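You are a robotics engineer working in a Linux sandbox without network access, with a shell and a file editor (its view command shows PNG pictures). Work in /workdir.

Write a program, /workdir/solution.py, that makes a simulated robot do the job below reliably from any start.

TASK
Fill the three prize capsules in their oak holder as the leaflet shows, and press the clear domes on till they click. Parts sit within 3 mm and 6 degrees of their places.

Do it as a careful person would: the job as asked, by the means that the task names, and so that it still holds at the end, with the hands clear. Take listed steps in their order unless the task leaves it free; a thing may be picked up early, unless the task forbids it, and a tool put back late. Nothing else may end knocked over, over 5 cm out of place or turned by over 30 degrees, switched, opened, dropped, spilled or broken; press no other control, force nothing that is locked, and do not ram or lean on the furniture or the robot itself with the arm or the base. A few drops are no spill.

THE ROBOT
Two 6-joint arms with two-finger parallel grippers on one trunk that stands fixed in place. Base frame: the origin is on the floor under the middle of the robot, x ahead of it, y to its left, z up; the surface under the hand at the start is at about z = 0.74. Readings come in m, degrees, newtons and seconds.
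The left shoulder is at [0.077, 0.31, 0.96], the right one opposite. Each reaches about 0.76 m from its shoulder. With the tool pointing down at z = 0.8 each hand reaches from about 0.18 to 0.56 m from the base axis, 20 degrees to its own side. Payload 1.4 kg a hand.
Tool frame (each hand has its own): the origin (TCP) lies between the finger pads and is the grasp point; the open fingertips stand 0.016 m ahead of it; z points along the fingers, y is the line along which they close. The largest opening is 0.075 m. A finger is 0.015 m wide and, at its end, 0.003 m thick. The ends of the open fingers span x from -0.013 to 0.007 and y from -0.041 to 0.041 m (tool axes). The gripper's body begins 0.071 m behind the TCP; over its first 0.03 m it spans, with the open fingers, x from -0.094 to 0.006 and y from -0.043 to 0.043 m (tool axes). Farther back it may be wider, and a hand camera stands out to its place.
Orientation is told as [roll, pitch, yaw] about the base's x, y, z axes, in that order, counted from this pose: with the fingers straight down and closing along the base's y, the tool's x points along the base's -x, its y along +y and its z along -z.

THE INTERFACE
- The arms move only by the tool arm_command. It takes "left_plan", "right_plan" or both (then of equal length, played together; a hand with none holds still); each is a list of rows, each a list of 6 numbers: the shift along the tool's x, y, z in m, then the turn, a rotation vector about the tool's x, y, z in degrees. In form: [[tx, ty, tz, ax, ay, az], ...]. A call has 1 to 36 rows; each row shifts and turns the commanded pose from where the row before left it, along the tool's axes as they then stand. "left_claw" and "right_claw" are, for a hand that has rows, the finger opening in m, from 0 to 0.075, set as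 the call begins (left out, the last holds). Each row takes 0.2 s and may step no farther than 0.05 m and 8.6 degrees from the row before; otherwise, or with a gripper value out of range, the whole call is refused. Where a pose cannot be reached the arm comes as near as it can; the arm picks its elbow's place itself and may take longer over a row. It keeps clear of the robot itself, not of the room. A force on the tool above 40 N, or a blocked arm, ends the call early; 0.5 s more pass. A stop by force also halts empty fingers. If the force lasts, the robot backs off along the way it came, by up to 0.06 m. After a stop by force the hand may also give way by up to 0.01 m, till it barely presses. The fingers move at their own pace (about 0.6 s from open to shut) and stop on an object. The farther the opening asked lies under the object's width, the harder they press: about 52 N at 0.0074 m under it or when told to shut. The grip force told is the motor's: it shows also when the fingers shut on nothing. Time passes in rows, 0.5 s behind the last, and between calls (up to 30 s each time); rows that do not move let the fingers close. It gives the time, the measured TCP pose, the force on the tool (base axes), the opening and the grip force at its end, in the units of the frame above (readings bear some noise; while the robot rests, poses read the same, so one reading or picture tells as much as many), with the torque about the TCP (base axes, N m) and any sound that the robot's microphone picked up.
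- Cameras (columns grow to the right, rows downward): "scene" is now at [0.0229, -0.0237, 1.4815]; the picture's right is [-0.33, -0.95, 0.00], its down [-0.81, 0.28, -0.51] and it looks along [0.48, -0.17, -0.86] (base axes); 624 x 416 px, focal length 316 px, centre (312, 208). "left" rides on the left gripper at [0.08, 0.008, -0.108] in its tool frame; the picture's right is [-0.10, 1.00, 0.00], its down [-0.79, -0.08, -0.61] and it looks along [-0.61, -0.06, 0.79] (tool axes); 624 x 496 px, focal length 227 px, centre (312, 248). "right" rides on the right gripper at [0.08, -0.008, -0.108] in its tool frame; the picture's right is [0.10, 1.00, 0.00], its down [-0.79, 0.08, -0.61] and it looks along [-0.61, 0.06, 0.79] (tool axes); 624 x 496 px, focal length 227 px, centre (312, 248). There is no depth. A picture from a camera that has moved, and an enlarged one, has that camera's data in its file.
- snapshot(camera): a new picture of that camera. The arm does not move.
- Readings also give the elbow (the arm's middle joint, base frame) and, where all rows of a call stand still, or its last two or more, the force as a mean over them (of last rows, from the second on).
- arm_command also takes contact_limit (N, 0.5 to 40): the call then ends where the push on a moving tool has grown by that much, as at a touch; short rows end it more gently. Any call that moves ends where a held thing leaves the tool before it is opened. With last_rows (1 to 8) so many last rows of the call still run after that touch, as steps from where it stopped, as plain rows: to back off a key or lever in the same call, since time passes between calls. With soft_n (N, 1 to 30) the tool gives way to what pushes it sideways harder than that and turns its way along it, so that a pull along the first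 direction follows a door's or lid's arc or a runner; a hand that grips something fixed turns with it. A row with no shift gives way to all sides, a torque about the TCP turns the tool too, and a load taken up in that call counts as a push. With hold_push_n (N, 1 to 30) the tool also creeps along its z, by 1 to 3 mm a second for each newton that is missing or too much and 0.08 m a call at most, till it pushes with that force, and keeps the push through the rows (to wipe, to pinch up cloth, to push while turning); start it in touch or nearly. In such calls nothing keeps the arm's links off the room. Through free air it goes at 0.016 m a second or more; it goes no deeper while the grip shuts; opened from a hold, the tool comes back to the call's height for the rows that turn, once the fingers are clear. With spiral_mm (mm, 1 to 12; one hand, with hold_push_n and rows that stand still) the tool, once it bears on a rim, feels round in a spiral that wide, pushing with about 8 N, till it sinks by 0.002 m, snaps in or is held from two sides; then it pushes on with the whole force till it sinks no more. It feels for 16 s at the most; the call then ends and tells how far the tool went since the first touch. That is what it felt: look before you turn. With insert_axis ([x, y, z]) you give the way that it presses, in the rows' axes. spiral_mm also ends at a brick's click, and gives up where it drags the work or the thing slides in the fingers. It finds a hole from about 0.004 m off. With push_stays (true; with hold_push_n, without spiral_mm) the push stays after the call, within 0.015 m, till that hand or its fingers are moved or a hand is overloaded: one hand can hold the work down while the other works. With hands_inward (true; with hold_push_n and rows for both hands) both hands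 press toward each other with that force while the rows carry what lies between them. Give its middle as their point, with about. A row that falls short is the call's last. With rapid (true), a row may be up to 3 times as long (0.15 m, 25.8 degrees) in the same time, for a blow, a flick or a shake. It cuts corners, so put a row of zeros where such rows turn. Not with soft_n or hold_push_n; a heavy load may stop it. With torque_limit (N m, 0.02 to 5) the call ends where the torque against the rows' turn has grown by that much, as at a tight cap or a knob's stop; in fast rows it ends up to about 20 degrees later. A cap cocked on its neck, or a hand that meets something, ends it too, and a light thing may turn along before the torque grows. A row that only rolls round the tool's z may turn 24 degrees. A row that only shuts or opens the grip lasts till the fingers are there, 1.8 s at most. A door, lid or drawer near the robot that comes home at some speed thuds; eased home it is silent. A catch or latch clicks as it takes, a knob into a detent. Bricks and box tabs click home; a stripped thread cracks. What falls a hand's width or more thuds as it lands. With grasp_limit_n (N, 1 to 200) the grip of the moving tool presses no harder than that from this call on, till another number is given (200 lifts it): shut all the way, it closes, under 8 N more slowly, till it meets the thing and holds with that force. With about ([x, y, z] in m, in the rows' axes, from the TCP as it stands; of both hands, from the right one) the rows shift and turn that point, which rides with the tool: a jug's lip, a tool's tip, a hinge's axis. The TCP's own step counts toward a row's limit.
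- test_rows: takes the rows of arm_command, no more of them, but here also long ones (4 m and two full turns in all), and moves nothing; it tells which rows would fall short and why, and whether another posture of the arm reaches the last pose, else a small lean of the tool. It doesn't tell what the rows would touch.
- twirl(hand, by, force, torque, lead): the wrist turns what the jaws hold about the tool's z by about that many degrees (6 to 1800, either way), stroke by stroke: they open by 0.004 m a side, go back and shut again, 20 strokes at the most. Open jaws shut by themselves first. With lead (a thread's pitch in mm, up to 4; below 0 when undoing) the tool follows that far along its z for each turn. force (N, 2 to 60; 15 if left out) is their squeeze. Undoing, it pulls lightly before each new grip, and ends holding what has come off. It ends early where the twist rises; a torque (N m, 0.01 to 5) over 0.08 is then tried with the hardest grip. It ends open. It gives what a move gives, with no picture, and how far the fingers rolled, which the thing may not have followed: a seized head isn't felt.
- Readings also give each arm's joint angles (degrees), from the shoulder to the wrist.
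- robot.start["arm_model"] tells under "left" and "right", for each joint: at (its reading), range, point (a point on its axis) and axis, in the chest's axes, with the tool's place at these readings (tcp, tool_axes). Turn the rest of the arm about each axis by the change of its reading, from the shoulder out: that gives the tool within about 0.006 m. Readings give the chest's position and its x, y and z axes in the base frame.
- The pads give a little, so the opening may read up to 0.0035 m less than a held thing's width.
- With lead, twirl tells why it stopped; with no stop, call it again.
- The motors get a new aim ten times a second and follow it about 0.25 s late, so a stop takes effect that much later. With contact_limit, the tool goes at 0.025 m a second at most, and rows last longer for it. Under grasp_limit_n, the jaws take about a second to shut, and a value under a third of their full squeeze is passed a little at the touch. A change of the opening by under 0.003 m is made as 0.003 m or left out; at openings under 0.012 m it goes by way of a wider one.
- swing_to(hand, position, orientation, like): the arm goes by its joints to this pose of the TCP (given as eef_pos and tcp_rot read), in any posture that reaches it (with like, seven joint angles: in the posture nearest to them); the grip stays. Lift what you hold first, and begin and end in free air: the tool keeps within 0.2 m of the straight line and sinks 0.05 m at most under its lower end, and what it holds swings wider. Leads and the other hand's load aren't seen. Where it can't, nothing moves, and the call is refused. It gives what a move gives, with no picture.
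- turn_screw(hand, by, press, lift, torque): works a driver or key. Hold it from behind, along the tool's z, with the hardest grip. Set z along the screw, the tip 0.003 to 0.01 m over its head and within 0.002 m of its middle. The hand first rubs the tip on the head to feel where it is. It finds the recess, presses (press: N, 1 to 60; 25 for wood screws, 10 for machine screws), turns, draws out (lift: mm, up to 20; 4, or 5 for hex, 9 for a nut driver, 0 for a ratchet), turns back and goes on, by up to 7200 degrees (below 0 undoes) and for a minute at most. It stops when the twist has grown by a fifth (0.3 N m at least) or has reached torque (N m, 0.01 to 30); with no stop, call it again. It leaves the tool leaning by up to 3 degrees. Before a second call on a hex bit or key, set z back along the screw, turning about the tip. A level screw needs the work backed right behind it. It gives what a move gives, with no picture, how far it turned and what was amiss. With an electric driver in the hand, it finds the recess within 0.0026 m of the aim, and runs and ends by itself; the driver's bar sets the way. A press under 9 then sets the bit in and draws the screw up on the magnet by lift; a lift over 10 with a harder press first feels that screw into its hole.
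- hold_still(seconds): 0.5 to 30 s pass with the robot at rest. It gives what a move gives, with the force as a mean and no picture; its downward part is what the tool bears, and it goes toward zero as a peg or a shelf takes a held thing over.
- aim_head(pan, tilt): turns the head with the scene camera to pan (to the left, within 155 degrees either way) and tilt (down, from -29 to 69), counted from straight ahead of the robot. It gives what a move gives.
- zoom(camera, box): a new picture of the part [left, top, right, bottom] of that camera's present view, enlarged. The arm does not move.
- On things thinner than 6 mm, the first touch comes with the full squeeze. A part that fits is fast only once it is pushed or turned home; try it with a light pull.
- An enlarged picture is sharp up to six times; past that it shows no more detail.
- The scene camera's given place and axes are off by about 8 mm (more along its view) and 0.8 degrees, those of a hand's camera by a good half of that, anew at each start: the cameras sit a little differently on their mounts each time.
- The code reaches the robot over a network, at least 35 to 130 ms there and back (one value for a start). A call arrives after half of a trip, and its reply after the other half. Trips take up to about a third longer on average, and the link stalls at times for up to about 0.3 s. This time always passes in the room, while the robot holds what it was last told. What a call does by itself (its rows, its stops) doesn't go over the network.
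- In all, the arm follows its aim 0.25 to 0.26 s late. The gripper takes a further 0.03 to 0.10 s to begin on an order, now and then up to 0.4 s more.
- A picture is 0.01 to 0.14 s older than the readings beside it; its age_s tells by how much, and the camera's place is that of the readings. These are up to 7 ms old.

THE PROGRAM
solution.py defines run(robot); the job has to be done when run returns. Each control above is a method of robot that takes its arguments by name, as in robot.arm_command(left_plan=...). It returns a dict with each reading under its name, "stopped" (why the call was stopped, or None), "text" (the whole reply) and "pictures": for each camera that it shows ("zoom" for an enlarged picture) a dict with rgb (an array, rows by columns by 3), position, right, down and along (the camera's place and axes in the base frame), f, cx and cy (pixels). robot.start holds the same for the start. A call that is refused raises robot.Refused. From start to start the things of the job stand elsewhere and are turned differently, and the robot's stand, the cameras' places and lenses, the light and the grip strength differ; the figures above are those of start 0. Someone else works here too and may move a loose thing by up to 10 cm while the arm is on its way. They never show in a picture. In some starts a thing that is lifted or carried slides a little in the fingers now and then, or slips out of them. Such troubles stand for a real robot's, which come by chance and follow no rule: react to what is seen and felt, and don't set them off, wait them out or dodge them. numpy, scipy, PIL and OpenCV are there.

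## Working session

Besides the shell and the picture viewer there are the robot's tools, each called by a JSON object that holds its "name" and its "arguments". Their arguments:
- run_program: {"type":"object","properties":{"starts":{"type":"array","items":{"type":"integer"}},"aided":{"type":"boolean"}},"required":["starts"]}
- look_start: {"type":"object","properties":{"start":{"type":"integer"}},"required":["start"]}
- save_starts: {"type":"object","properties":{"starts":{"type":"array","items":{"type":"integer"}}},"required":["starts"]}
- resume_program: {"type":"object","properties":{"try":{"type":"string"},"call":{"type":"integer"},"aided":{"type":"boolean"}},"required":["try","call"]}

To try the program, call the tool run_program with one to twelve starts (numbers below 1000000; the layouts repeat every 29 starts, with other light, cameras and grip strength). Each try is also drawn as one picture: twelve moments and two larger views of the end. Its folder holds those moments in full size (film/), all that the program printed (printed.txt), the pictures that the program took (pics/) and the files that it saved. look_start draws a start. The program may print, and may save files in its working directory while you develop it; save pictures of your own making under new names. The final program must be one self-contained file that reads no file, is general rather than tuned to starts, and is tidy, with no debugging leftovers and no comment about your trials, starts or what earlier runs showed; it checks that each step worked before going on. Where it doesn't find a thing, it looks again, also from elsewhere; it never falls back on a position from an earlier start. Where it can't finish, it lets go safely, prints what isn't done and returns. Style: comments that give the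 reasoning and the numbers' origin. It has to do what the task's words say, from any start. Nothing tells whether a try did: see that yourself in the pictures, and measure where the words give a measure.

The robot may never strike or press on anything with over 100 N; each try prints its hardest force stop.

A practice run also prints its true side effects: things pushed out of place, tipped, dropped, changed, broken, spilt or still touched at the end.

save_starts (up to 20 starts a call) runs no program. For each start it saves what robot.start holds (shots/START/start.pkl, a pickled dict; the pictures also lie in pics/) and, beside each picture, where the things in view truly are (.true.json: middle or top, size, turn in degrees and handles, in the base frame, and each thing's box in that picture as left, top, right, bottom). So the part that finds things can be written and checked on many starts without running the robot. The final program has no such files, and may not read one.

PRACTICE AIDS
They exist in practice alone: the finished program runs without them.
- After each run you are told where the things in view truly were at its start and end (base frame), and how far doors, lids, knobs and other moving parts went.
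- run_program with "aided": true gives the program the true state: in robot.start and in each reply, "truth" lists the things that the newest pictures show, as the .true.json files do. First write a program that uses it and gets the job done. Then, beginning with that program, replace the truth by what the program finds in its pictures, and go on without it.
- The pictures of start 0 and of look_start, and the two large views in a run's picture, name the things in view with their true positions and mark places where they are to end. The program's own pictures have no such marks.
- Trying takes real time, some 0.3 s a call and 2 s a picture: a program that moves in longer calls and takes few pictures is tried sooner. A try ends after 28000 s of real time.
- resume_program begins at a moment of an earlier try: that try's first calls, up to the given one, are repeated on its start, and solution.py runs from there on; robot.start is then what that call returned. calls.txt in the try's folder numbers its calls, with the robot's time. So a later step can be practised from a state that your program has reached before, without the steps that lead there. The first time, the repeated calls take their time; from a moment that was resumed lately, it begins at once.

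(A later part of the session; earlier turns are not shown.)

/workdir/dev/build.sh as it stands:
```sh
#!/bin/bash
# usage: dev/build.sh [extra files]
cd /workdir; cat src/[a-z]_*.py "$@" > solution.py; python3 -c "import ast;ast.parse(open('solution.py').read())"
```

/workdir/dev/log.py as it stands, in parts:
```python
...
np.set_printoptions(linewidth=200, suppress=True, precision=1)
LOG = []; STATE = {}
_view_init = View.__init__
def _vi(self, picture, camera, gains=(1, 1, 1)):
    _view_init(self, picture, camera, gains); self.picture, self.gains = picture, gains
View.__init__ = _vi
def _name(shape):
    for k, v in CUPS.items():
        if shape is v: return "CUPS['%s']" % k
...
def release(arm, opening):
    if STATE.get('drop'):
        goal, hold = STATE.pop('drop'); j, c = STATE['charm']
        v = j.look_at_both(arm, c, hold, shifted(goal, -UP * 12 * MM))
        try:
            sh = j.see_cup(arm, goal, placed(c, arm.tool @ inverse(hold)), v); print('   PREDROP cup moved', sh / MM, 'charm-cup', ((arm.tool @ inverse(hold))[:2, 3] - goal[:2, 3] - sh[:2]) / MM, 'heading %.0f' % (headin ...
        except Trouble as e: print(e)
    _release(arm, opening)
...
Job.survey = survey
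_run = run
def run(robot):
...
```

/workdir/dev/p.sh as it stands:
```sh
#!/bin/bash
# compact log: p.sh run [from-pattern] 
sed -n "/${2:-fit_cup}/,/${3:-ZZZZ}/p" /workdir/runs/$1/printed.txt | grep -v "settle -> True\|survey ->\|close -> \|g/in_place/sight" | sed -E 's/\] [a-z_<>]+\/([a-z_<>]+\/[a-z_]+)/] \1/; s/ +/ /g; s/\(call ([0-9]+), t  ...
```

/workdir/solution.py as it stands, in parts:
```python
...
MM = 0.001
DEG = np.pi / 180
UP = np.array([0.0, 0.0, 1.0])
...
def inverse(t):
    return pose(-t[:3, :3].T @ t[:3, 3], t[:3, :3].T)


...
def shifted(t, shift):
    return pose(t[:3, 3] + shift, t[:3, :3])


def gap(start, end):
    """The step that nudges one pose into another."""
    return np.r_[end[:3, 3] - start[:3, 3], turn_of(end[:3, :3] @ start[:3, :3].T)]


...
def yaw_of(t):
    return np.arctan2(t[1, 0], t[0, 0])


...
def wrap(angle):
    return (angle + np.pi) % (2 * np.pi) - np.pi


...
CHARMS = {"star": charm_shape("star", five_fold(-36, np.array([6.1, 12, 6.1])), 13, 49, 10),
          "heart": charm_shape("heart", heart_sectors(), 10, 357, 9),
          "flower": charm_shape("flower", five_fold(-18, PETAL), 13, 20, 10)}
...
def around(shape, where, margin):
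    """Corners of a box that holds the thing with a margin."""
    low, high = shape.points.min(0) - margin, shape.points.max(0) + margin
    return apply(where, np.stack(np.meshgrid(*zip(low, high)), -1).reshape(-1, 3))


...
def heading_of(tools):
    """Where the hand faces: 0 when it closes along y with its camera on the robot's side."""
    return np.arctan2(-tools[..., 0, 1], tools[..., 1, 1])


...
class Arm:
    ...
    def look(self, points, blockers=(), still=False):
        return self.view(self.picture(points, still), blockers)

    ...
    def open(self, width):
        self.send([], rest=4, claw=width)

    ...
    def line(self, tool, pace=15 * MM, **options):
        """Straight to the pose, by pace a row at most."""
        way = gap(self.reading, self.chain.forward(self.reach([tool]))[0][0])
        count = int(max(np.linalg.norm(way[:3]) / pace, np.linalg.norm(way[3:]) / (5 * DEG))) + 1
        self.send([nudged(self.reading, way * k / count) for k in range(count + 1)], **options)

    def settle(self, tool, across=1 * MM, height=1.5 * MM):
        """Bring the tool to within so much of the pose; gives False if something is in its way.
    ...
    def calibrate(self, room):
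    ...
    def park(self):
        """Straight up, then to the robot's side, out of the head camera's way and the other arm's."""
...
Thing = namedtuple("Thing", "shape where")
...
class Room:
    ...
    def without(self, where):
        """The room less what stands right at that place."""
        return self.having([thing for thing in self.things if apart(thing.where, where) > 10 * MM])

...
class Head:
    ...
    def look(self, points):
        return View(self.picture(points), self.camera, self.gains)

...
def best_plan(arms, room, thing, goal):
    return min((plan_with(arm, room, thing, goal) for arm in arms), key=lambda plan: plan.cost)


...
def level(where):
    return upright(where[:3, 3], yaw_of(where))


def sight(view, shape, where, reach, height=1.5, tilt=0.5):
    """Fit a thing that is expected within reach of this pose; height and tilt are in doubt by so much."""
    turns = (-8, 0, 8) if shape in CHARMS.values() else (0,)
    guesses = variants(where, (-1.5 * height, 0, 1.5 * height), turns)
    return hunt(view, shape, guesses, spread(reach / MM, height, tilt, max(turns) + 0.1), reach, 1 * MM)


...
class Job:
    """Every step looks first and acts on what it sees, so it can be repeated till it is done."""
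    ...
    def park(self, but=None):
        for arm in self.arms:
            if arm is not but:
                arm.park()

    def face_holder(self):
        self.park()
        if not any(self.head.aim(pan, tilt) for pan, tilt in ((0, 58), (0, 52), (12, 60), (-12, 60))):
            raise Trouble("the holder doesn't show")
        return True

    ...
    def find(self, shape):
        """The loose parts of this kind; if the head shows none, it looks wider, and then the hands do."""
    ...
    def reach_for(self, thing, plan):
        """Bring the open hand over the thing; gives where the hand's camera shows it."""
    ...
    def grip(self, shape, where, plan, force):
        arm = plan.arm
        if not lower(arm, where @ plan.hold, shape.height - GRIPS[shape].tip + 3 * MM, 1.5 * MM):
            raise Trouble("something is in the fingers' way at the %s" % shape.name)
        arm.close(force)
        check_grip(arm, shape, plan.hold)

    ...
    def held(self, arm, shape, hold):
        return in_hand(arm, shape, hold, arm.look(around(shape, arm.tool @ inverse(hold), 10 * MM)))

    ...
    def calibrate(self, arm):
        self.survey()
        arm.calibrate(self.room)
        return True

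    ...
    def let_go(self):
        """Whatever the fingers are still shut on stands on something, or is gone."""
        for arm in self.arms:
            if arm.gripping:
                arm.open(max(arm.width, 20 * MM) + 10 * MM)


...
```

```bash
cd /workdir && cat src/g_job.py
```

```text
# ---------------------------------------------------------------- handling

def level(where):
    return upright(where[:3, 3], yaw_of(where))


def sight(view, shape, where, reach, height=1.5, tilt=0.5):
    """Fit a thing that is expected within reach of this pose; height and tilt are in doubt by so much."""
    turns = (-8, 0, 8) if shape in CHARMS.values() else (0,)
    guesses = variants(where, (-1.5 * height, 0, 1.5 * height), turns)
    return hunt(view, shape, guesses, spread(reach / MM, height, tilt, max(turns) + 0.1), reach, 1 * MM)


def in_hand(arm, shape, hold, view):
    """The tool's pose in the axes of the part that it holds, which may have slid since the grasp.

    The fit is made in axes whose y is the fingers' line: flat pads fix the part along that line
    and leave it free to slide and to swivel round it.
    """
    facing = upright([0, 0, 0], heading_of(hold))
    frame = arm.tool @ inverse(hold) @ facing
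    view = view.seen_from(frame)
    charm = shape in CHARMS.values()
    guesses = [nudged(guess, [0, 0, 0, 0, pitch * DEG, 0]) for pitch in (-10, 0, 10)
               for guess in variants(inverse(facing), (-6, -3, 0, 3, 6), (-8, 0, 8) if charm else (0,))]
    sigma = np.r_[np.array([4, 1 if charm else 0.4, 4]) * MM, np.array([1, 6, 8 if charm else 0.1]) * DEG]
    found = hunt(view, shape.lifted if shape is DOME else shape, guesses, sigma, 6 * MM, 1 * MM)
    if found.support < 0.45:
        raise Trouble("the %s isn't in the hand as it should be" % shape.name)
    return inverse(frame @ found.where) @ arm.tool


def check_grip(arm, shape, hold):
    """The pads give, so the opening may read up to 3.5 mm less than the part's width."""
    if not -4.5 * MM < arm.width - width_across(shape, np.array([heading_of(hold)]))[0] < 3 * MM:
        raise Trouble("the fingers are %.0f mm apart, which isn't the %s" % (arm.width / MM, shape.name))


def lower(arm, tool, ready, across, floor=TABLE):
    """Down to the pose, lined up to within across at the height ready above it; False if blocked.

    The fingertips stay above the floor, even if a part that sits high in them has to fall a little.
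    """
    above = shifted(tool, UP * ready)
    tool = shifted(tool, UP * max(floor + 2 * MM - apply(tool, finger(1, arm.width)[0])[:, 2].min(), 0))
    arm.line(above, pace=8 * MM)
    if not arm.settle(above, across, 2 * MM):
        return False
    arm.line(tool, pace=5 * MM)
    return arm.settle(tool, 1.5 * MM, 1.2 * MM)


def release(arm, opening):
    arm.open(opening)
    arm.line(shifted(arm.tool, UP * HOVER), pace=10 * MM)


def dipped(goal, hold, opening):
    """The tool's pose that holds a charm as far below its goal in the cup's mouth as the fingers fit."""
    tool = goal @ hold
    tips = [finger(side, opening)[0] for side in (1, -1)]
    edges = apply(tool, np.vstack([np.linspace(tip[:4], tip[4:], 50).reshape(-1, 3) for tip in tips]))
    too_wide = np.linalg.norm(edges[:, :2] - goal[:2, 3], axis=1) > CUP_MOUTH - 1 * MM
    return shifted(tool, UP * (goal[2, 3] + 1 * MM - edges[too_wide, 2].min()))


# ---------------------------------------------------------------- the job

class Job:
    """Every step looks first and acts on what it sees, so it can be repeated till it is done."""

    TRIES = 7
    DIRECT = 5  # a plan that costs more is worth a stop on the way, to change grip or hands

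    def __init__(self, robot):
        self.robot, self.head = robot, Head(robot)
        self.arms = [Arm(robot, side) for side in ("left", "right")]
        self.fitted, self.misses, self.room = [], [], None

    # ---- looking

    def park(self, but=None):
        for arm in self.arms:
            if arm is not but:
                arm.park()

    def face_holder(self):
        self.park()
        if not any(self.head.aim(pan, tilt) for pan, tilt in ((0, 58), (0, 52), (12, 60), (-12, 60))):
            raise Trouble("the holder doesn't show")
        return True

    def doubted(self):
        """What the head has taken for a part twice over where the hand then saw none."""
        return [miss for miss in self.misses
                if sum(other.shape is miss.shape and apart(other.where, miss.where) < 8 * MM for other in self.misses) > 1]

    def survey(self, near=0.24, far=0.73):
        self.park()
        view = self.head.panorama(near, far)
        self.room = Room(view, self.head.holder, things_in(view, self.head.holder, self.fitted, self.doubted()))

    def loose(self, shape=None):
        return [thing for thing in self.room.things[len(self.fitted):] if thing.shape in GRIPS and shape in (None, thing.shape)]

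    def find(self, shape):
        """The loose parts of this kind; if the head shows none, it looks wider, and then the hands do."""
        self.survey()
        if not self.loose(shape):
            self.survey(0.12, 0.8)
        for arm in self.arms:
            for tool in arm.viewpoints(self.room.holder, 2):
                if not self.loose(shape):
                    self.park(but=arm)
                    arm.sweep(tool, claw=0.075)
                    view = arm.look(apply(arm.camera, [[-2, -2, 1], [2, 2, 1]]))
                    self.room.things = things_in(view, self.room.holder, self.room.things, self.doubted())
        if not self.loose(shape):
            raise Trouble("no %s shows" % shape.name)
        self.park()
        return [self.close_up(thing) for thing in self.loose(shape)]

    def close_up(self, thing):
        """A charm as the head's sharpest picture shows it, with its loop; other parts as they are."""
        shape, where = thing
        if shape not in CHARMS.values():
            return thing
        view = self.head.look(around(shape, where, 20 * MM)).behind(self.room.without(where).pieces())
        guesses = variants(where, yaws=np.arange(0, 360 / shape.folds, 12))
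        where = level(hunt(view, shape, guesses, spread(5, 0.3, 0.3, 15), 5 * MM, 1 * MM).where)
        self.signs = loop_signs(view, shape, where)
        way = self.signs.argmax()
        self.signs = np.roll(self.signs, -way)
        return Thing(shape, variants(where, yaws=[way * 360 / shape.folds])[0])

    def see_holder(self, arm, load=()):
        """Where the holder is for this arm just now, backlash and all; it also betters the calibration."""
        holder = self.room.holder
        view = arm.look(around(HOLDER, holder, 5 * MM), self.room.pieces()[1:] + list(load), still=True)
        found = hunt(view, HOLDER, variants(holder, (-2, 0, 2)), spread(3, 2, 0.5, 0.7), 4 * MM, 1 * MM)
        if found.support < 0.65:
            return holder
        seen = inverse(view.camera) @ found.where
        arm.learn(view, found, holder)
        return arm.camera @ seen

    # ---- taking and putting

    def reach_for(self, thing, plan):
        """Bring the open hand over the thing; gives where the hand's camera shows it."""
        shape, where = thing
        arm, others = plan.arm, self.room.without(where)
        self.park(but=arm)
        travel(arm, self.room, shifted(where @ plan.hold, UP * HOVER), plan.opening)
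        blockers = others.pieces()[int(where[2, 3] > TABLE + 5 * MM):]  # the holder hides nothing that is on it
        view = arm.look(around(shape, where, 16 * MM), blockers)
        found = sight(view, showing(shape, where), where, 14 * MM)
        if visible_edges(view, shape, where)[-1] < 0.25:
            return where  # what hides it is the holder, and near that the head is right within a millimetre
        if found.support < 0.5:
            self.misses.append(thing)
            raise Trouble("the %s isn't where the head saw it" % shape.name)
        if shape in CHARMS.values() and (self.signs + loop_signs(view, shape, found.where)).argmax():
            self.way = (self.signs + loop_signs(view, shape, found.where)).argmax()
        return level(found.where)

    def grip(self, shape, where, plan, force):
        arm = plan.arm
        if not lower(arm, where @ plan.hold, shape.height - GRIPS[shape].tip + 3 * MM, 1.5 * MM):
            raise Trouble("something is in the fingers' way at the %s" % shape.name)
        arm.close(force)
        check_grip(arm, shape, plan.hold)

    def carry(self, thing, plan, put):
        """Take the thing and have it put; if that fails with the thing in hand, it goes back on the table."""
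        shape, arm = thing.shape, plan.arm
        self.way = 0
        where = self.reach_for(thing, plan)
        if self.way:
            other = upright([0, 0, 0], self.way * 2 * np.pi / shape.folds)
            where, plan = where @ other, plan._replace(hold=inverse(other) @ plan.hold, goal=plan.goal @ other)
        self.grip(shape, where, plan, GRIPS[shape].force)
        self.room = self.room.without(thing.where)
        try:
            arm.line(shifted(arm.tool, UP * HOVER), pace=10 * MM)
            put(shape, plan)
        except (Trouble, self.robot.Refused):
            arm.note(self.robot.hold_still(seconds=1))
            if arm.gripping and arm.width > 8 * MM:
                spot = upright(free_spot([arm], self.room)[:3, 3])
                facing = arm.chain.azimuth(spot) - heading_of(plan.hold)
                self.set_down(shape, plan._replace(goal=upright(spot[:3, 3], facing)), careful=False)
            raise

    def bring(self, shape, plan, rise=HOVER):
        """Carry the held part to just above its goal; gives the hold as it is now."""
        arm = plan.arm
        load = apply(inverse(plan.hold), shape.points[::7])
        travel(arm, self.room, shifted(plan.goal @ plan.hold, UP * rise), arm.width, load)
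        check_grip(arm, shape, plan.hold)
        return self.held(arm, shape, plan.hold)

    def held(self, arm, shape, hold):
        return in_hand(arm, shape, hold, arm.look(around(shape, arm.tool @ inverse(hold), 10 * MM)))

    def set_down(self, shape, plan, careful=True):
        arm = plan.arm
        try:
            hold = self.bring(shape, plan)
        except Trouble:
            if careful:
                raise
            hold = plan.hold
        lower(arm, plan.goal @ hold, 8 * MM, 3 * MM)
        release(arm, plan.opening)

    def relay(self, thing, goal):
        """The plan that takes the thing to a free spot, and the dearer of the two legs' costs."""
        others = self.room.without(thing.where)
        spot = free_spot(self.arms, others)
        first = best_plan(self.arms, self.room, thing, spot)
        second = best_plan(self.arms, others, Thing(thing.shape, first.goal), goal)
        return first, max(first.cost, second.cost)

    def deliver(self, things, goal, put):
        """Take one of these things to the goal, or else half way; gives whether it got there."""
        plans = [best_plan(self.arms, self.room, thing, goal) for thing in things]
        thing, plan = min(zip(things, plans), key=lambda pair: pair[1].cost)
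        if plan.cost > self.DIRECT:
            first, cost = self.relay(thing, goal)
            if cost < plan.cost - 1:
                self.carry(thing, first, self.set_down)
                return False
        if plan.cost > 40:
            raise Trouble("no hand gets at the %s" % thing.shape.name)
        self.carry(thing, plan, put)
        return True

    # ---- step 0: calibration, and parts that the filled holder would shield

    def calibrate(self, arm):
        self.survey()
        arm.calibrate(self.room)
        return True

    def clear_shielded(self):
        self.survey()
        spot = free_spot(self.arms, self.room)
        for thing in self.loose():
            done = [(CUPS["pink"], 0), (DOME, CUP_SHOULDER)][:1 + (thing.shape is DOME)]
            later = self.room.having(self.room.things + [Thing(shape, shifted(seat, UP * rise))
                                                         for seat in seats(self.room.holder) for shape, rise in done])
            now, then = (best_plan(self.arms, room, thing, spot) for room in (self.room, later))
            if then.cost > max(self.DIRECT, now.cost + 2):
                self.carry(self.close_up(thing), now, self.set_down)
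                return False
        return True

    # ---- step 1: the cups

    def fit_cup(self, cup, seat):
        if not self.in_place(cup.seated, seat):
            if not (self.deliver(self.find(cup), seat, self.put_cup) and self.in_place(cup.seated, seat)):
                return False
        self.fitted.append(Thing(cup, seat))
        return True

    def in_place(self, shape, where):
        """Whether the head shows the thing right there; a cup on its hole's rim would look 5 mm off."""
        self.park()
        view = self.head.look(around(shape, where, 20 * MM))
        found = sight(view, shape, where, 6 * MM, height=0.2)
        coloured = not shape.colour or search(view, shape, found.where, 0, 1 * MM)[0] > 0.35
        return found.support > 0.6 and apart(found.where, where) < 2 * MM and coloured

    def put_cup(self, cup, plan):
        arm, holder = plan.arm, self.room.holder
        hold = self.bring(cup, plan, HOLE_DEPTH + 30 * MM)
        self.see_holder(arm, placed(cup, arm.tool @ inverse(hold)))
        for _ in range(3):
            view = self.look_at_both(arm, cup, hold, plan.goal)
            hold = in_hand(arm, cup, hold, view)
            found = sight(view.behind(view.blockers + self.room.pieces()[1:] + placed(cup, arm.tool @ inverse(hold))),
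                          HOLDER, holder, 4 * MM)
            if found.support < 0.5:
                raise Trouble("the %s's hole doesn't show" % cup.name)
            tool = shifted(plan.goal, gap(plan.goal, found.where @ inverse(holder) @ plan.goal)[:3]) @ hold
            if lower(arm, tool, HOLE_DEPTH + 3 * MM, 0.6 * MM, TABLE + HOLDER_HEIGHT):
                return release(arm, plan.opening - 4 * MM)
            arm.line(shifted(tool, UP * (HOLE_DEPTH + 30 * MM)))
        raise Trouble("the %s doesn't go into its hole" % cup.name)

    def look_at_both(self, arm, shape, hold, goal):
        """One picture of the held part and its goal, so that the arm's errors drop out between them."""
        return arm.look(np.vstack([around(shape, where, 4 * MM) for where in (arm.tool @ inverse(hold), shifted(goal, -UP * 6 * MM))]))

    # ---- step 2: the charms

    def fit_charm(self, charm, seat):
        goal = shifted(seat, UP * CUP_HEIGHT)
        where = self.charm_in_cup(charm, seat)
        if where is None:
            self.deliver(self.find(charm), goal, self.put_charm)
            return False
        error = wrap(yaw_of(goal) - yaw_of(where))
        if abs(error) > 2.5 * DEG:
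            self.turn_cup(seat, error)
            return False
        self.fitted.append(Thing(charm, where))
        return True

    def charm_in_cup(self, charm, seat):
        """The charm's pose in the cup, or None; the head looks in steeply enough to see most of it."""
        self.park()
        view = self.head.look(around(CUPS["pink"], seat, 10 * MM)).behind(rim_pieces(seat))
        goal = upright(seat[:3, 3] + UP * CUP_FLOOR, self.dropped.get(charm, 0))
        guesses = variants(goal, yaws=np.arange(-180, 180, 12 * charm.folds) / charm.folds)
        found = hunt(view, charm, guesses, spread(4, 0.5, 0.5, 15), 6 * MM, 1 * MM, keep=6)
        if found.support < 0.5 or search(view, charm, found.where, 0, 1 * MM)[0] < 0.2:
            return None
        self.dropped[charm] = yaw_of(found.where)
        return found.where

    def cup_at(self, seat):
        return next(thing.shape for thing in self.fitted if apart(thing.where, seat) < 5 * MM)

    def see_cup(self, arm, goal, load, view=None):
        """The shift from where the cup under the goal is expected to where the hand sees it."""
        seat = upright([*goal[:2, 3], TABLE + SEAT])
        cup = self.cup_at(seat).seated
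        view = view or arm.look(around(cup, seat, 8 * MM), still=True)
        found = sight(view.behind(view.blockers + load), cup, seat, 4 * MM, height=0.7)
        if found.support < 0.5:
            raise Trouble("the %s doesn't show in its hole" % cup.name)
        return found.where[:3, 3] - seat[:3, 3]

    def put_charm(self, charm, plan):
        arm = plan.arm
        hold = self.bring(charm, plan, rise=20 * MM)
        self.see_holder(arm, placed(charm, arm.tool @ inverse(hold)))
        goal = shifted(plan.goal, self.see_cup(arm, plan.goal, placed(charm, arm.tool @ inverse(hold))))
        opening = arm.width + 3.5 * MM  # the least change that the fingers make
        tool = dipped(goal, hold, opening)
        if not (lower(arm, tool, 7 * MM, 0.7 * MM) and arm.settle(tool, 0.6 * MM)):
            raise Trouble("the %s doesn't go into its cup" % charm.name)
        self.dropped[charm] = yaw_of(goal)
        release(arm, opening)

    def turn_cup(self, seat, angle):
        """Fingers that fit round a charm don't fit into the cup, but the cup turns in its hole."""
        cup = self.cup_at(seat)
        self.survey()
        plan, angle = turning_plan(self.arms, self.room, Thing(cup, seat), angle)
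        arm = plan.arm
        where = self.reach_for(Thing(cup, seat), plan)
        self.grip(cup, where, plan, 12)
        hold = inverse(where) @ arm.tool
        for share in np.linspace(0, 1, int(abs(angle) / (12 * DEG)) + 2)[1:]:
            arm.line(where @ upright([0, 0, 0], angle * share) @ hold)
        for charm, yaw in self.dropped.items():
            self.dropped[charm] = yaw + angle * all(thing.shape is not charm for thing in self.fitted)
        release(arm, plan.opening)

    # ---- step 3: the domes

    def fit_dome(self, seat):
        goal = shifted(seat, UP * CUP_SHOULDER)
        if not self.in_place(DOME, goal):
            self.deliver(self.find(DOME), goal, self.put_dome)
            return False
        self.survey()
        dome = Thing(DOME, goal)
        plan = best_plan(self.arms, self.room, dome, goal)
        arm = plan.arm
        clicks = arm.clicks
        self.room.things.append(dome)
        where = self.reach_for(dome, plan)
        self.grip(DOME, shifted(where, UP * 2 * MM), plan, 40)
        try:
            arm.press(where[:3, 3], (6, 12, 16, 19, 22, 25, 28, 32))
        except Trouble:
            if arm.clicks == clicks:
                raise
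        release(arm, plan.opening)
        if arm.clicks > clicks:
            self.fitted.append(dome)
        return arm.clicks > clicks

    def put_dome(self, dome, plan):
        """Held, a dome jams on the spigot's edge; let go just above it, it slides on by itself."""
        arm = plan.arm
        hold = self.bring(dome, plan)
        self.see_holder(arm, placed(dome, arm.tool @ inverse(hold)))
        near = shifted(plan.goal @ hold, UP * 14 * MM)
        arm.line(near, pace=8 * MM)
        arm.settle(near, 1.5 * MM, 2 * MM)
        view = self.look_at_both(arm, dome, hold, plan.goal)
        hold = in_hand(arm, dome, hold, view)
        goal = shifted(plan.goal, self.see_cup(arm, plan.goal, [], view))
        tool = shifted(goal @ hold, UP * 8.5 * MM)
        arm.line(tool, pace=4 * MM)
        if not arm.settle(tool, 0.4 * MM, 1.2 * MM):
            raise Trouble("the dome doesn't get over its cup")
        release(arm, plan.opening - 4 * MM)

    # ---- all steps

    def steps(self):
        """The steps in the leaflet's order, as (what it brings about, method, arguments)."""
        yield "the holder found", self.face_holder, ()
        for arm in self.arms:
            yield "the %s arm calibrated" % arm.side, self.calibrate, (arm,)
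        yield "all parts within reach", self.clear_shielded, ()
        places = list(zip(LEAFLET, seats(self.head.holder)))
        for (colour, _), seat in places:
            yield "the %s cup in its hole" % colour, self.fit_cup, (CUPS[colour], seat)
        for (colour, charm), seat in places:
            yield "the %s in the %s cup" % (charm, colour), self.fit_charm, (CHARMS[charm], seat)
        for (colour, _), seat in places:
            yield "a dome clicked on the %s cup" % colour, self.fit_dome, (seat,)

    def achieve(self, step, arguments):
        for _ in range(self.TRIES):
            try:
                if step(*arguments):
                    return True
            except (Trouble, self.robot.Refused) as trouble:
                print("Trying again:", trouble)
                self.let_go()
        return False

    def let_go(self):
        """Whatever the fingers are still shut on stands on something, or is gone."""
        for arm in self.arms:
            if arm.gripping:
                arm.open(max(arm.width, 20 * MM) + 10 * MM)


def run(robot):
    job = Job(robot)
    job.dropped = {}
    for aim, step, arguments in job.steps():
        if not job.achieve(step, arguments):
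            print("Not done: %s, and what comes after it." % aim)
            break
    else:
        print("Done: three capsules are filled and clicked shut.")
    job.park()
```

View /workdir/start0/pics/000_scene.png

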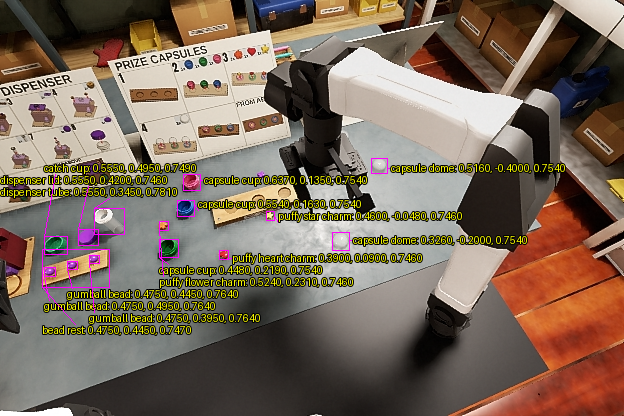

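```bash
cd /workdir && ls runs | tail -12; ls runs/020_start4; ls runs/020_start4/film | head -20; ls runs/020_start4/pics | wc -l; tail -30 runs/020_start4/printed.txt | cut -c1-200; du -sh runs; df -h . | tail -1
```

```text
013_start0
014_start0
014_start1
015_start0
016_start0
017_start0
018_start0
019_start0
020_start1
020_start10
020_start4
020_start5
calls.txt
film
film.png
log.pkl
pics
printed.txt
room.pkl
solution.py
00_0s.png
01_39s.png
02_73s.png
03_118s.png
04_171s.png
05_248s.png
06_309s.png
07_428s.png
08_590s.png
09_765s.png
10_862s.png
11_976s.png
290
   settle -> True n 1 miss [-0.5  0.3  0.8  0.1  0.1 -0.1] F [0.2, -0.1, 0.1]
   close -> width 42.4
   [99] bring/held/in_hand dome sup 0.81 vis 0.85 off [-0.1  0.1  1.2  0.3 -0.3  0. ] at [-0.1  0.1  1.2] yaw 52.1
   [100] carry/put_dome/see_holder holder sup 0.86 vis 0.62 off [-0.1  1.   1.1  0.   1.   0.2] at [460.3  22.6 741.1] yaw 0.2
   settle -> True n 0 miss [ 0.3  0.1 -1.  -0.2 -0.2 -0. ] F [-1.4, 0.2, 0.1]
   [101] carry/put_dome/in_hand dome sup 0.82 vis 0.85 off [ 0.2 -0.  -0.2  0.1 -0.2  0. ] at [ 0.2 -0.  -0.2] yaw 52.1
   [102] put_dome/see_cup/sight pink cup sup 0.37 vis 1.00 off [ 2.7 -1.   1.5  0.1 -0.1 -0. ] at [463.2  95.6 752.5] yaw -0.0
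   [103] bring/held/in_hand dome sup 0.68 vis 0.85 off [ 0.1  0.1  1.   0.3 -0.5 -0. ] at [0.1 0.1 1. ] yaw 52.1
   settle -> True n 0 miss [ 0.2 -0.9 -0.5 -0.1  0.2  0.2] F [0.0, -0.4, 0.7]
   settle -> True n 0 miss [ 0.3 -0.5 -0.2 -0.2 -0.   0.2] F [-0.6, -0.1, -0.3]
Trying again: the pink cup doesn't show in its hole
   [104] g/in_place/sight dome sup 0.53 vis 1.00 off [-4.2  0.9  0.3 -0.   0.  -0. ] at [456.2  97.5 773.3] yaw -0.0
   in_place -> False TRUTH [0.394, 0.075, 0.754] yaw 25 tilt 180 cup TRUTH [0.461, 0.096, 0.771] yaw -27 tilt 27
   survey -> dome(438,-158) dome(406,77) tube(505,398) dome(318,-29) dome(494,349)
carry dome at [318. -29. 740.] put_dome left cost 0.1 lean 20 goal [460.4  96.6] yaw 25  (call 521, t 920, cpu 122)
   [105] carry/reach_for/sight dome sup 0.72 vis 1.00 off [ 0.5 -0.1 -0.1  0.1  0.1  0. ] at [318.5 -29.1 739.9] yaw 0.0
   settle -> True n 0 miss [ 0.8  1.2 -1.   0.3 -0.1  0. ] F [0.7, -0.8, 0.4]
   settle -> True n 0 miss [ 0.1  0.8 -0.8  0.3  0.  -0. ] F [0.4, 0.4, 0.4]
   close -> width 42.4
   [106] bring/held/in_hand dome sup 0.79 vis 0.88 off [ 0.3  0.1 -2.4  0.1  0.2 -0. ] at [ 0.3  0.1 -2.4] yaw 51.9
   [107] carry/put_dome/see_holder holder sup 0.87 vis 0.63 off [ 0.9  0.8 -0.4 -0.  -0.1  0.1] at [461.3  22.4 739.6] yaw 0.1
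   settle -> True n 1 miss [ 1.  -0.5  1.1  0.1 -0.1  0. ] F [-0.3, 1.0, -0.4]
   [108] carry/put_dome/in_hand dome sup 0.75 vis 0.88 off [ 0.2 -0.  -0.2  0.  -0.3 -0. ] at [ 0.2 -0.  -0.2] yaw 51.9
   [109] put_dome/see_cup/sight pink cup sup 0.37 vis 1.00 off [ 2.8 -1.6  0.2 -0.5 -0.5  0. ] at [463.2  95.  751.2] yaw 0.0
   [110] bring/held/in_hand dome sup 0.67 vis 0.89 off [ 0.5  0.1 -2.6  0.  -0.  -0. ] at [ 0.5  0.1 -2.6] yaw 51.9
   settle -> True n 0 miss [ 1.3  0.3 -0.1  0.1 -0.   0.2] F [0.6, 0.4, 0.3]
   settle -> True n 0 miss [ 1.  -0.8  0.1  0.1 -0.   0.1] F [0.0, 1.0, 1.0]
Trying again: the pink cup doesn't show in its hole
Not done: a dome clicked on the pink cup, and what comes after it.
END calls 550 t 976.5 cpu 124
1.1G	runs
/dev/vda        252G  2.7G   79G   4% /
```

```bash
cd /workdir && dev/p.sh 020_start1 fit_charm | head -150
```

```text
achieve == fit_charm star #219
 [47] g/charm_in_cup star sup 0.60 vis 0.68 off [ 0.9 2.8 -0. -0. 0. -11.9] at [468.4 142.3 754. ] yaw -11.9
 charm_in_cup -> none
 [48] g/close_up star sup 1.00 vis 1.00 off [ -0.6 -0.1 -0. 0. -0. -31.6] at [598.4 276.9 740. ] yaw 22.4
 loop [-2. -5. 11. -5. -5.]
 close_up -> yaw 166.4 TRUTH [0.59, 0.282, 0.746] yaw 166 tilt 0
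carry star at [598.4 276.9 740. ] put_charm left cost 2.9 lean 28 goal [467.5 139.5] yaw 34 #223
 [49] reach_for/sight star sup 0.90 vis 1.00 off [-2.2 2.3 0.5 0.3 -0.2 0. ] at [596.2 279.2 740.5] yaw 166.5
 loop [53. -4. -7. -1. -6.]
 [50] held/in_hand star sup 0.90 vis 0.68 off [ 1.8 -0.1 -0.3 0.6 0.7 1.1] at [ 1.8 -0.1 -0.3] yaw 127.1
 [51] put_charm/see_holder holder sup 0.90 vis 0.59 off [-0.8 -2. -0.7 0.1 -0.1 -0.1] at [467.1 62.5 739.3] yaw 0.2
 [52] see_cup/sight pink cup sup 0.90 vis 1.00 off [ 0.4 -0.5 0.3 0.3 -0.1 -0. ] at [467.9 139. 751.3] yaw -0.0
 dipped -2.9
 [53] see_cup/sight pink cup sup 0.96 vis 0.77 off [ 0.8 2. 0.3 0.3 -0. 0. ] at [468.7 140.9 751.3] yaw 0.0
 PREDROP cup moved [0.8 2. 0.3] charm-cup [-0.7 -1.8] heading -93 TRUTH [0.461, 0.145, 0.783] yaw 33 tilt 2
 [54] g/charm_in_cup star sup 0.95 vis 0.55 off [-0.4 -0.3 0. 0. 0. -0.2] at [467. 139.2 754. ] yaw 34.3
 charm_in_cup -> off [-0.4 -0.3] yaw 34.0 TRUTH [0.46, 0.145, 0.76] yaw 34 tilt 0 cup TRUTH [0.459, 0.145, 0.765] yaw 157 tilt 0
turn_cup -34.0 #251
 [55] reach_for/sight pink cup sup 0.92 vis 1.00 off [-1. -0. 0.2 0.2 0.2 0. ] at [466.5 139.5 751.2] yaw 0.3
 [56] g/charm_in_cup star sup 0.85 vis 0.52 off [-0.7 -0.8 0. -0. -0. -0.2] at [466.8 138.7 754. ] yaw 0.1
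 charm_in_cup -> off [-0.7 -0.8] yaw -0.2 TRUTH [0.46, 0.144, 0.76] yaw 0 tilt 0 cup TRUTH [0.459, 0.144, 0.765] yaw 123 tilt 0
achieve == fit_charm heart #267
 [57] g/charm_in_cup heart sup 0.80 vis 0.48 off [ 2.4 2.3 -0. -0. 0. -179.9] at [470.3 66.8 754. ] yaw -179.9
 charm_in_cup -> none
 [58] g/close_up heart sup 0.70 vis 1.00 off [ 0.7 -0.4 -0. 0. 0. -176.8] at [ 393.9 -140.6 740. ] yaw -140.8
 loop [4.]
 close_up -> yaw -140.8 TRUTH [0.385, -0.135, 0.746] yaw 214 tilt 0
carry heart at [ 393.9 -140.6 740. ] put_charm left cost 1.6 lean 24 goal [467.9 64.5] yaw -10 #271
 [59] reach_for/sight heart sup 0.91 vis 1.00 off [-0.1 -1.7 1. 0.1 -0.1 -5.1] at [ 393.8 -142.3 740.9] yaw -145.9
 loop [0.]
 [60] held/in_hand heart sup 0.84 vis 0.67 off [-1.2 -0. 2.3 0. 1.6 -0.6] at [-1.2 -0. 2.3] yaw -40.6
 [61] put_charm/see_holder holder sup 0.85 vis 0.70 off [ 3.2 0.1 -2.1 0.2 -1. 0.3] at [471.1 64.6 737.9] yaw 0.6
 [62] see_cup/sight green cup sup 0.94 vis 1.00 off [ 1.1 0.4 0.2 0. 0.1 -0. ] at [468.9 64.9 751.2] yaw -0.0
 dipped 0.3
 [63] see_cup/sight green cup sup 0.98 vis 0.78 off [-0.4 -0.8 0.3 0. 0.1 0. ] at [468.5 64.1 751.3] yaw 0.0
 PREDROP cup moved [-0.4 -0.8 0.3] charm-cup [0.6 0.5] heading 31 TRUTH [0.462, 0.07, 0.785] yaw -10 tilt 1
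 [64] g/charm_in_cup heart sup 0.88 vis 0.63 off [-1.3 -2.1 0. 0. 0. -0.3] at [466.6 62.4 754. ] yaw -10.3
 charm_in_cup -> off [-1.3 -2.1] yaw -10.6 TRUTH [0.458, 0.067, 0.76] yaw -10 tilt 0 cup TRUTH [0.46, 0.069, 0.765] yaw 129 tilt 0
turn_cup 10.6 #305
 [65] reach_for/sight green cup sup 0.94 vis 1.00 off [ 0.5 -2.1 -0.3 0.4 0.3 -0. ] at [468.4 62.4 750.7] yaw 0.3
 [66] g/charm_in_cup heart sup 0.90 vis 0.66 off [-0.7 -1.7 0. 0. 0. -0.5] at [467.2 62.8 754. ] yaw -0.2
 charm_in_cup -> off [-0.7 -1.7] yaw -0.5 TRUTH [0.459, 0.068, 0.76] yaw 0 tilt 0 cup TRUTH [0.46, 0.07, 0.765] yaw 138 tilt 0
achieve == fit_charm flower #323
 [67] g/charm_in_cup flower sup 0.71 vis 0.59 off [ 2.3 1. 0. -0. 0. 4.1] at [470.6 -9.5 754. ] yaw 4.1
 charm_in_cup -> none
 [68] g/close_up flower sup 0.83 vis 1.00 off [-1.1 -0.9 -0. -0. 0.1 26.7] at [480. 355.3 740. ] yaw 98.7
 loop [ 5. -6. -1. -6. -2.]
 close_up -> yaw 98.7 TRUTH [0.473, 0.36, 0.746] yaw 97 tilt 0
carry flower at [480. 355.3 740. ] put_charm left cost 0.6 lean 20 goal [468.3 -10.5] yaw 5 #327
 [69] reach_for/sight flower sup 0.83 vis 1.00 off [-1.3 2.7 0.8 -0. 0.2 -0.9] at [478.7 358.1 740.8] yaw 97.8
 loop [40. -2. -2. -8. 0.]
 [70] held/in_hand flower sup 0.89 vis 0.68 off [ 0.4 -0.1 -2.1 0.2 -0.3 -0.9] at [ 0.4 -0.1 -2.1] yaw 71.1
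 [71] put_charm/see_holder holder sup 1.00 vis 0.30 off [ 0.1 -2.2 -0.5 -0.2 0.1 -0.2] at [468. 62.3 739.5] yaw 0.1
 [72] see_cup/sight blue cup sup 0.95 vis 0.93 off [-0.9 -0.3 0.2 0.3 0.1 -0. ] at [467.3 -10.8 751.2] yaw -0.0
 dipped -4.6
 [73] see_cup/sight blue cup sup 0.98 vis 0.77 off [ 0. -0.1 0.3 0.2 0. -0. ] at [467.4 -10.9 751.3] yaw -0.0
 PREDROP cup moved [ 0. -0.1 0.3] charm-cup [ 0. -0.1] heading -66 TRUTH [0.459, -0.002, 0.783] yaw 5 tilt 1
 [74] g/charm_in_cup flower sup 0.93 vis 0.52 off [-0.6 1.2 -0. -0. 0. -0.6] at [467.7 -9.3 754. ] yaw 4.2
 charm_in_cup -> off [-0.6 1.2] yaw 3.8 TRUTH [0.459, -0.003, 0.76] yaw 3 tilt 0 cup TRUTH [0.459, -0.005, 0.765] yaw 243 tilt 0
turn_cup -3.8 #354
 [75] reach_for/sight blue cup sup 0.90 vis 1.00 off [-2.6 2.1 0.1 -0.4 0.3 -0. ] at [465.7 -8.4 751.1] yaw 0.3
 [76] g/charm_in_cup flower sup 0.93 vis 0.54 off [-0.2 1.7 -0. -0. 0. 0.1] at [468.1 -8.8 754. ] yaw 0.5
 charm_in_cup -> off [-0.2 1.7] yaw 0.1 TRUTH [0.46, -0.003, 0.76] yaw 0 tilt 0 cup TRUTH [0.459, -0.004, 0.765] yaw 239 tilt 0
achieve == fit_dome #371
 in_place -> False TRUTH [0.339, 0.066, 0.754] yaw 201 tilt 0 cup TRUTH [0.459, 0.144, 0.765] yaw 123 tilt 0
carry dome at [345. 59. 740.] put_dome left cost 0.2 lean 20 goal [467.5 139.5] yaw 19 #374
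 [78] reach_for/sight dome sup 0.70 vis 1.00 off [ 1.3 -1.7 0.2 0.2 0.2 -0. ] at [346.3 57.3 740.2] yaw -0.0
 [79] held/in_hand dome sup 0.68 vis 0.89 off [ 0.3 0. 1.7 -0.3 -0.4 -0. ] at [0.3 0. 1.7] yaw 40.2
 [80] put_dome/see_holder holder sup 0.87 vis 0.68 off [-1.5 1.7 2.8 0.1 1.5 0.1] at [466.4 66.2 742.8] yaw 0.5
 [81] put_dome/in_hand dome sup 0.79 vis 0.89 off [ 0.6 -0.1 -0.5 0. 0. 0. ] at [ 0.6 -0.1 -0.5] yaw 40.2
 [82] see_cup/sight pink cup sup 0.90 vis 1.00 off [-0.1 0.7 -0. 0.2 -0. -0. ] at [467.4 140.2 751. ] yaw -0.0
 in_place -> True TRUTH [0.459, 0.144, 0.788] yaw 223 tilt 0 cup TRUTH [0.459, 0.144, 0.765] yaw 123 tilt 0
 [84] reach_for/sight dome sup 0.81 vis 1.00 off [-2.3 -1. 2.3 0.2 -0.1 0. ] at [465.2 138.5 775.3] yaw 0.3
 !! call 418 arm_command None ['heard: snap']
 press -> n 7 clicks 1
achieve == fit_dome #421
 in_place -> False TRUTH [0.46, 0.144, 0.787] yaw 223 tilt 0 cup TRUTH [0.46, 0.07, 0.765] yaw 138 tilt 0
carry dome at [ 570. -278. 740.] put_dome right cost 0.3 lean 20 goal [467.9 64.5] yaw 39 #426
 [86] reach_for/sight dome sup 0.81 vis 1.00 off [ 2.4 2.1 2.9 -0.2 0. 0. ] at [ 572.4 -275.9 742.9] yaw 0.0
 [87] held/in_hand dome sup 0.76 vis 0.89 off [ 0.3 -0.2 0.8 -0.5 -0.7 -0. ] at [ 0.3 -0.2 0.8] yaw -2.5
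 [88] put_dome/see_holder holder sup 0.99 vis 0.50 off [-1.7 2. -0.2 0.1 0.4 0.2] at [466.2 66.5 739.8] yaw 0.5
 [89] put_dome/in_hand dome sup 0.81 vis 0.89 off [ 0. 0. -0.1 0. -0. -0. ] at [ 0. 0. -0.1] yaw -2.5
 [90] see_cup/sight green cup sup 0.94 vis 1.00 off [-0.3 0.9 0.2 -0.2 -0.2 -0. ] at [467.5 65.4 751.2] yaw -0.0
 in_place -> True TRUTH [0.46, 0.07, 0.788] yaw 125 tilt 0 cup TRUTH [0.461, 0.07, 0.765] yaw 138 tilt 0
 [92] reach_for/sight dome sup 0.79 vis 1.00 off [-0.8 -0.4 2.5 -0.1 -0. 0. ] at [467.1 64.1 775.5] yaw 0.3
 !! call 471 arm_command None ['heard: snap']
 press -> n 6 clicks 2
achieve == fit_dome #474
 in_place -> False TRUTH [0.46, 0.069, 0.787] yaw 125 tilt 0 cup TRUTH [0.459, -0.004, 0.765] yaw 239 tilt 0
carry dome at [545. -89. 740.] put_dome right cost 0.2 lean 20 goal [468.3 -10.5] yaw 12 #479
 [94] reach_for/sight dome sup 0.82 vis 1.00 off [ 0.7 1.4 2.5 -0.1 -0.1 -0. ] at [545.7 -87.6 742.5] yaw -0.0
 [95] held/in_hand dome sup 0.75 vis 0.91 off [ 1.1 -0.1 -0.7 -0.2 -0.7 -0. ] at [ 1.1 -0.1 -0.7] yaw -23.5
 [96] put_dome/see_holder holder sup 0.95 vis 0.61 off [-1.3 0.9 1. -0.1 0.3 0.1] at [466.6 65.4 741. ] yaw 0.5
 [97] put_dome/in_hand dome sup 0.81 vis 0.91 off [ 0.2 0.1 -0.2 -0.2 -0.4 -0. ] at [ 0.2 0.1 -0.2] yaw -23.5
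 [98] see_cup/sight blue cup sup 0.92 vis 1.00 off [-1.3 1.3 0.6 -0.1 -0.1 0. ] at [467. -9.2 751.6] yaw 0.0
 in_place -> True TRUTH [0.459, -0.004, 0.788] yaw 61 tilt 0 cup TRUTH [0.46, -0.004, 0.765] yaw 239 tilt 0
 [100] reach_for/sight dome sup 0.80 vis 1.00 off [-2.4 0.6 2.7 0. -0.1 -0. ] at [465.9 -9.9 775.7] yaw 0.3
 !! call 523 arm_command None ['heard: snap']
 press -> n 6 clicks 1
Done: three capsules are filled and clicked shut.
END calls 528 t 948.9 cpu 121
```

```bash
cd /workdir && python3 - <<'E'
import re
s=open('dev/log.py').read()
s=s.replace("LOG = []; STATE = {}\n","""LOG = []; STATE = {}
import builtins
_LOGF = open('log.txt', 'w', buffering=1)
def print(*a, **k):
    builtins.print(*a, file=_LOGF, **k)
    if str(a[0]).startswith(('Done', 'Not done', 'END')): builtins.print(*a, **k)
""")
open('dev/log.py','w').write(s)
E
sed -i 's#/printed.txt#/log.txt#' dev/p.sh
cat > dev/ex8.py <<'E'

def tr(shape):
    T = [t for t in STATE.get('truth') or [] if shape.name in t['name']]
    return np.r_[np.array(T[0]['centre']) / MM, T[0]['yaw'], T[0]['tilt']] if T else np.full(5, np.nan)
def _run(robot):
    job = Job(robot); job.dropped = {}
    job.face_holder()
    for arm in job.arms: job.calibrate(arm)
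    for name in ('heart', 'star', 'flower'):
        charm = CHARMS[name]
        for rep in range(3):
            thing = job.find(charm)[0]
            plan = best_plan(job.arms, job.room, thing, shifted(thing.where, UP * 0.03)); arm = plan.arm
            for force, extra in ((14, 3.5), (14, 12), (4, 3.5), (4, 12)):
                try:
                    job.signs = np.r_[9, np.zeros(charm.folds - 1)]
                    where = job.reach_for(thing, plan)
                    job.grip(charm, where, plan, force)
                    arm.line(shifted(arm.tool, UP * 28 * MM)); arm.settle(shifted(where @ plan.hold, UP * 22 * MM))
                    hold = job.held(arm, charm, plan.hold); a = tr(charm); w0 = arm.width; p0 = arm.tool @ inverse(hold)
                    arm.open(arm.width + extra * MM); w1 = arm.width
                    v = arm.look(around(charm, where, 12 * MM)); b = tr(charm)
                    f = sight(v, charm, where, 8 * MM, height=0.3)
                    print('DROP', name, 'F', force, 'extra', extra, 'w %.1f %.1f' % (w0 / MM, w1 / MM), 'head %.0f' % (heading_of(plan.hold) / DEG), 'before', a[2:], 'move', (b - a)[[0, 1, 3]], 'tilt', b[4], 'seen', gap(p0, f.where)[:2] / MM)
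                    release(arm, plan.opening)
                    job.room = job.room.without(thing.where); thing = Thing(charm, level(f.where)); job.room.things.append(thing)
                    if abs(wrap(yaw_of(f.where) - yaw_of(where))) > 10 * DEG: break
                except Trouble as e:
                    print('DROP trouble', e); job.let_go(); break
    job.park()
E
dev/build.sh dev/log.py dev/ex8.py && sed -i 's/^_run = run$/_run = run/' solution.py && tail -5 solution.py
```

```text
                    job.room = job.room.without(thing.where); thing = Thing(charm, level(f.where)); job.room.things.append(thing)
                    if abs(wrap(yaw_of(f.where) - yaw_of(where))) > 10 * DEG: break
                except Trouble as e:
                    print('DROP trouble', e); job.let_go(); break
    job.park()
```

{"name": "run_program", "arguments": {"starts": [1], "aided": true}}

```text
start 1: the program ran to its end; ended at 1034 s after 750 calls; force stops 0; side effects: none; picture: runs/021_start1/film.png
truly, at the start (base frame, m): capsule cup middle [0.278, 0.215, 0.754], turned 48.0 degrees; puffy star charm middle [0.59, 0.282, 0.746], turned 76.0 degrees; capsule cup middle [0.422, 0.224, 0.754], turned 36.0 degrees; puffy heart charm middle [0.385, -0.135, 0.746], turned 124.0 degrees; capsule cup middle [0.571, 0.404, 0.754], turned -153.0 degrees; puffy flower charm middle [0.473, 0.36, 0.746], turned 7.0 degrees; capsule dome middle [0.339, 0.066, 0.754], turned 111.0 degrees; capsule dome middle [0.563, -0.272, 0.754], turned -7.0 degrees; capsule dome middle [0.538, -0.083, 0.754], turned -39.0 degrees; dispenser tube middle [0.505, 0.445, 0.781], turned -90.0 degrees; gumball bead middle [0.425, 0.495, 0.764], turned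 -90.0 degrees; gumball bead middle [0.425, 0.545, 0.764], turned -90.0 degrees; bead rest middle [0.425, 0.545, 0.747], turned -90.0 degrees; dispenser lid middle [0.505, 0.52, 0.746], turned -90.0 degrees; puffy butterfly charm middle [0.551, 0.04, 0.746], turned -78.0 degrees; gumball bead middle [0.425, 0.595, 0.764], turned -90.0 degrees
truly, at the end (base frame, m): capsule cup middle [0.278, 0.215, 0.754], turned 48.0 degrees; puffy star charm middle [0.584, 0.286, 0.746], turned 80.0 degrees; capsule cup middle [0.422, 0.224, 0.754], turned 36.0 degrees; puffy heart charm middle [0.396, -0.125, 0.746], turned 116.0 degrees; capsule cup middle [0.582, 0.473, 0.754], turned -139.0 degrees; puffy flower charm middle [0.483, 0.359, 0.746], turned 10.0 degrees; capsule dome middle [0.339, 0.066, 0.754], turned 111.0 degrees; capsule dome middle [0.563, -0.272, 0.754], turned -7.0 degrees; capsule dome middle [0.538, -0.083, 0.754], turned -39.0 degrees; gumball bead middle [0.425, 0.545, 0.764], turned -90.0 degrees; gumball bead middle [0.425, 0.495, 0.764], turned -90.0 degrees; gumball bead middle [0.425, 0.595, 0.764], turned -90.0 degrees; bead rest middle [0.425, 0.545, 0.747], turned -90.0 degrees; dispenser tube middle [0.505, 0.445, 0.781], turned -90.0 degrees; dispenser lid middle [0.505, 0.52, 0.746], turned -90.0 degrees; catch cup middle [0.505, 0.595, 0.749], turned -90.0 degrees
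END calls 750 t 1034.0 cpu 78
```

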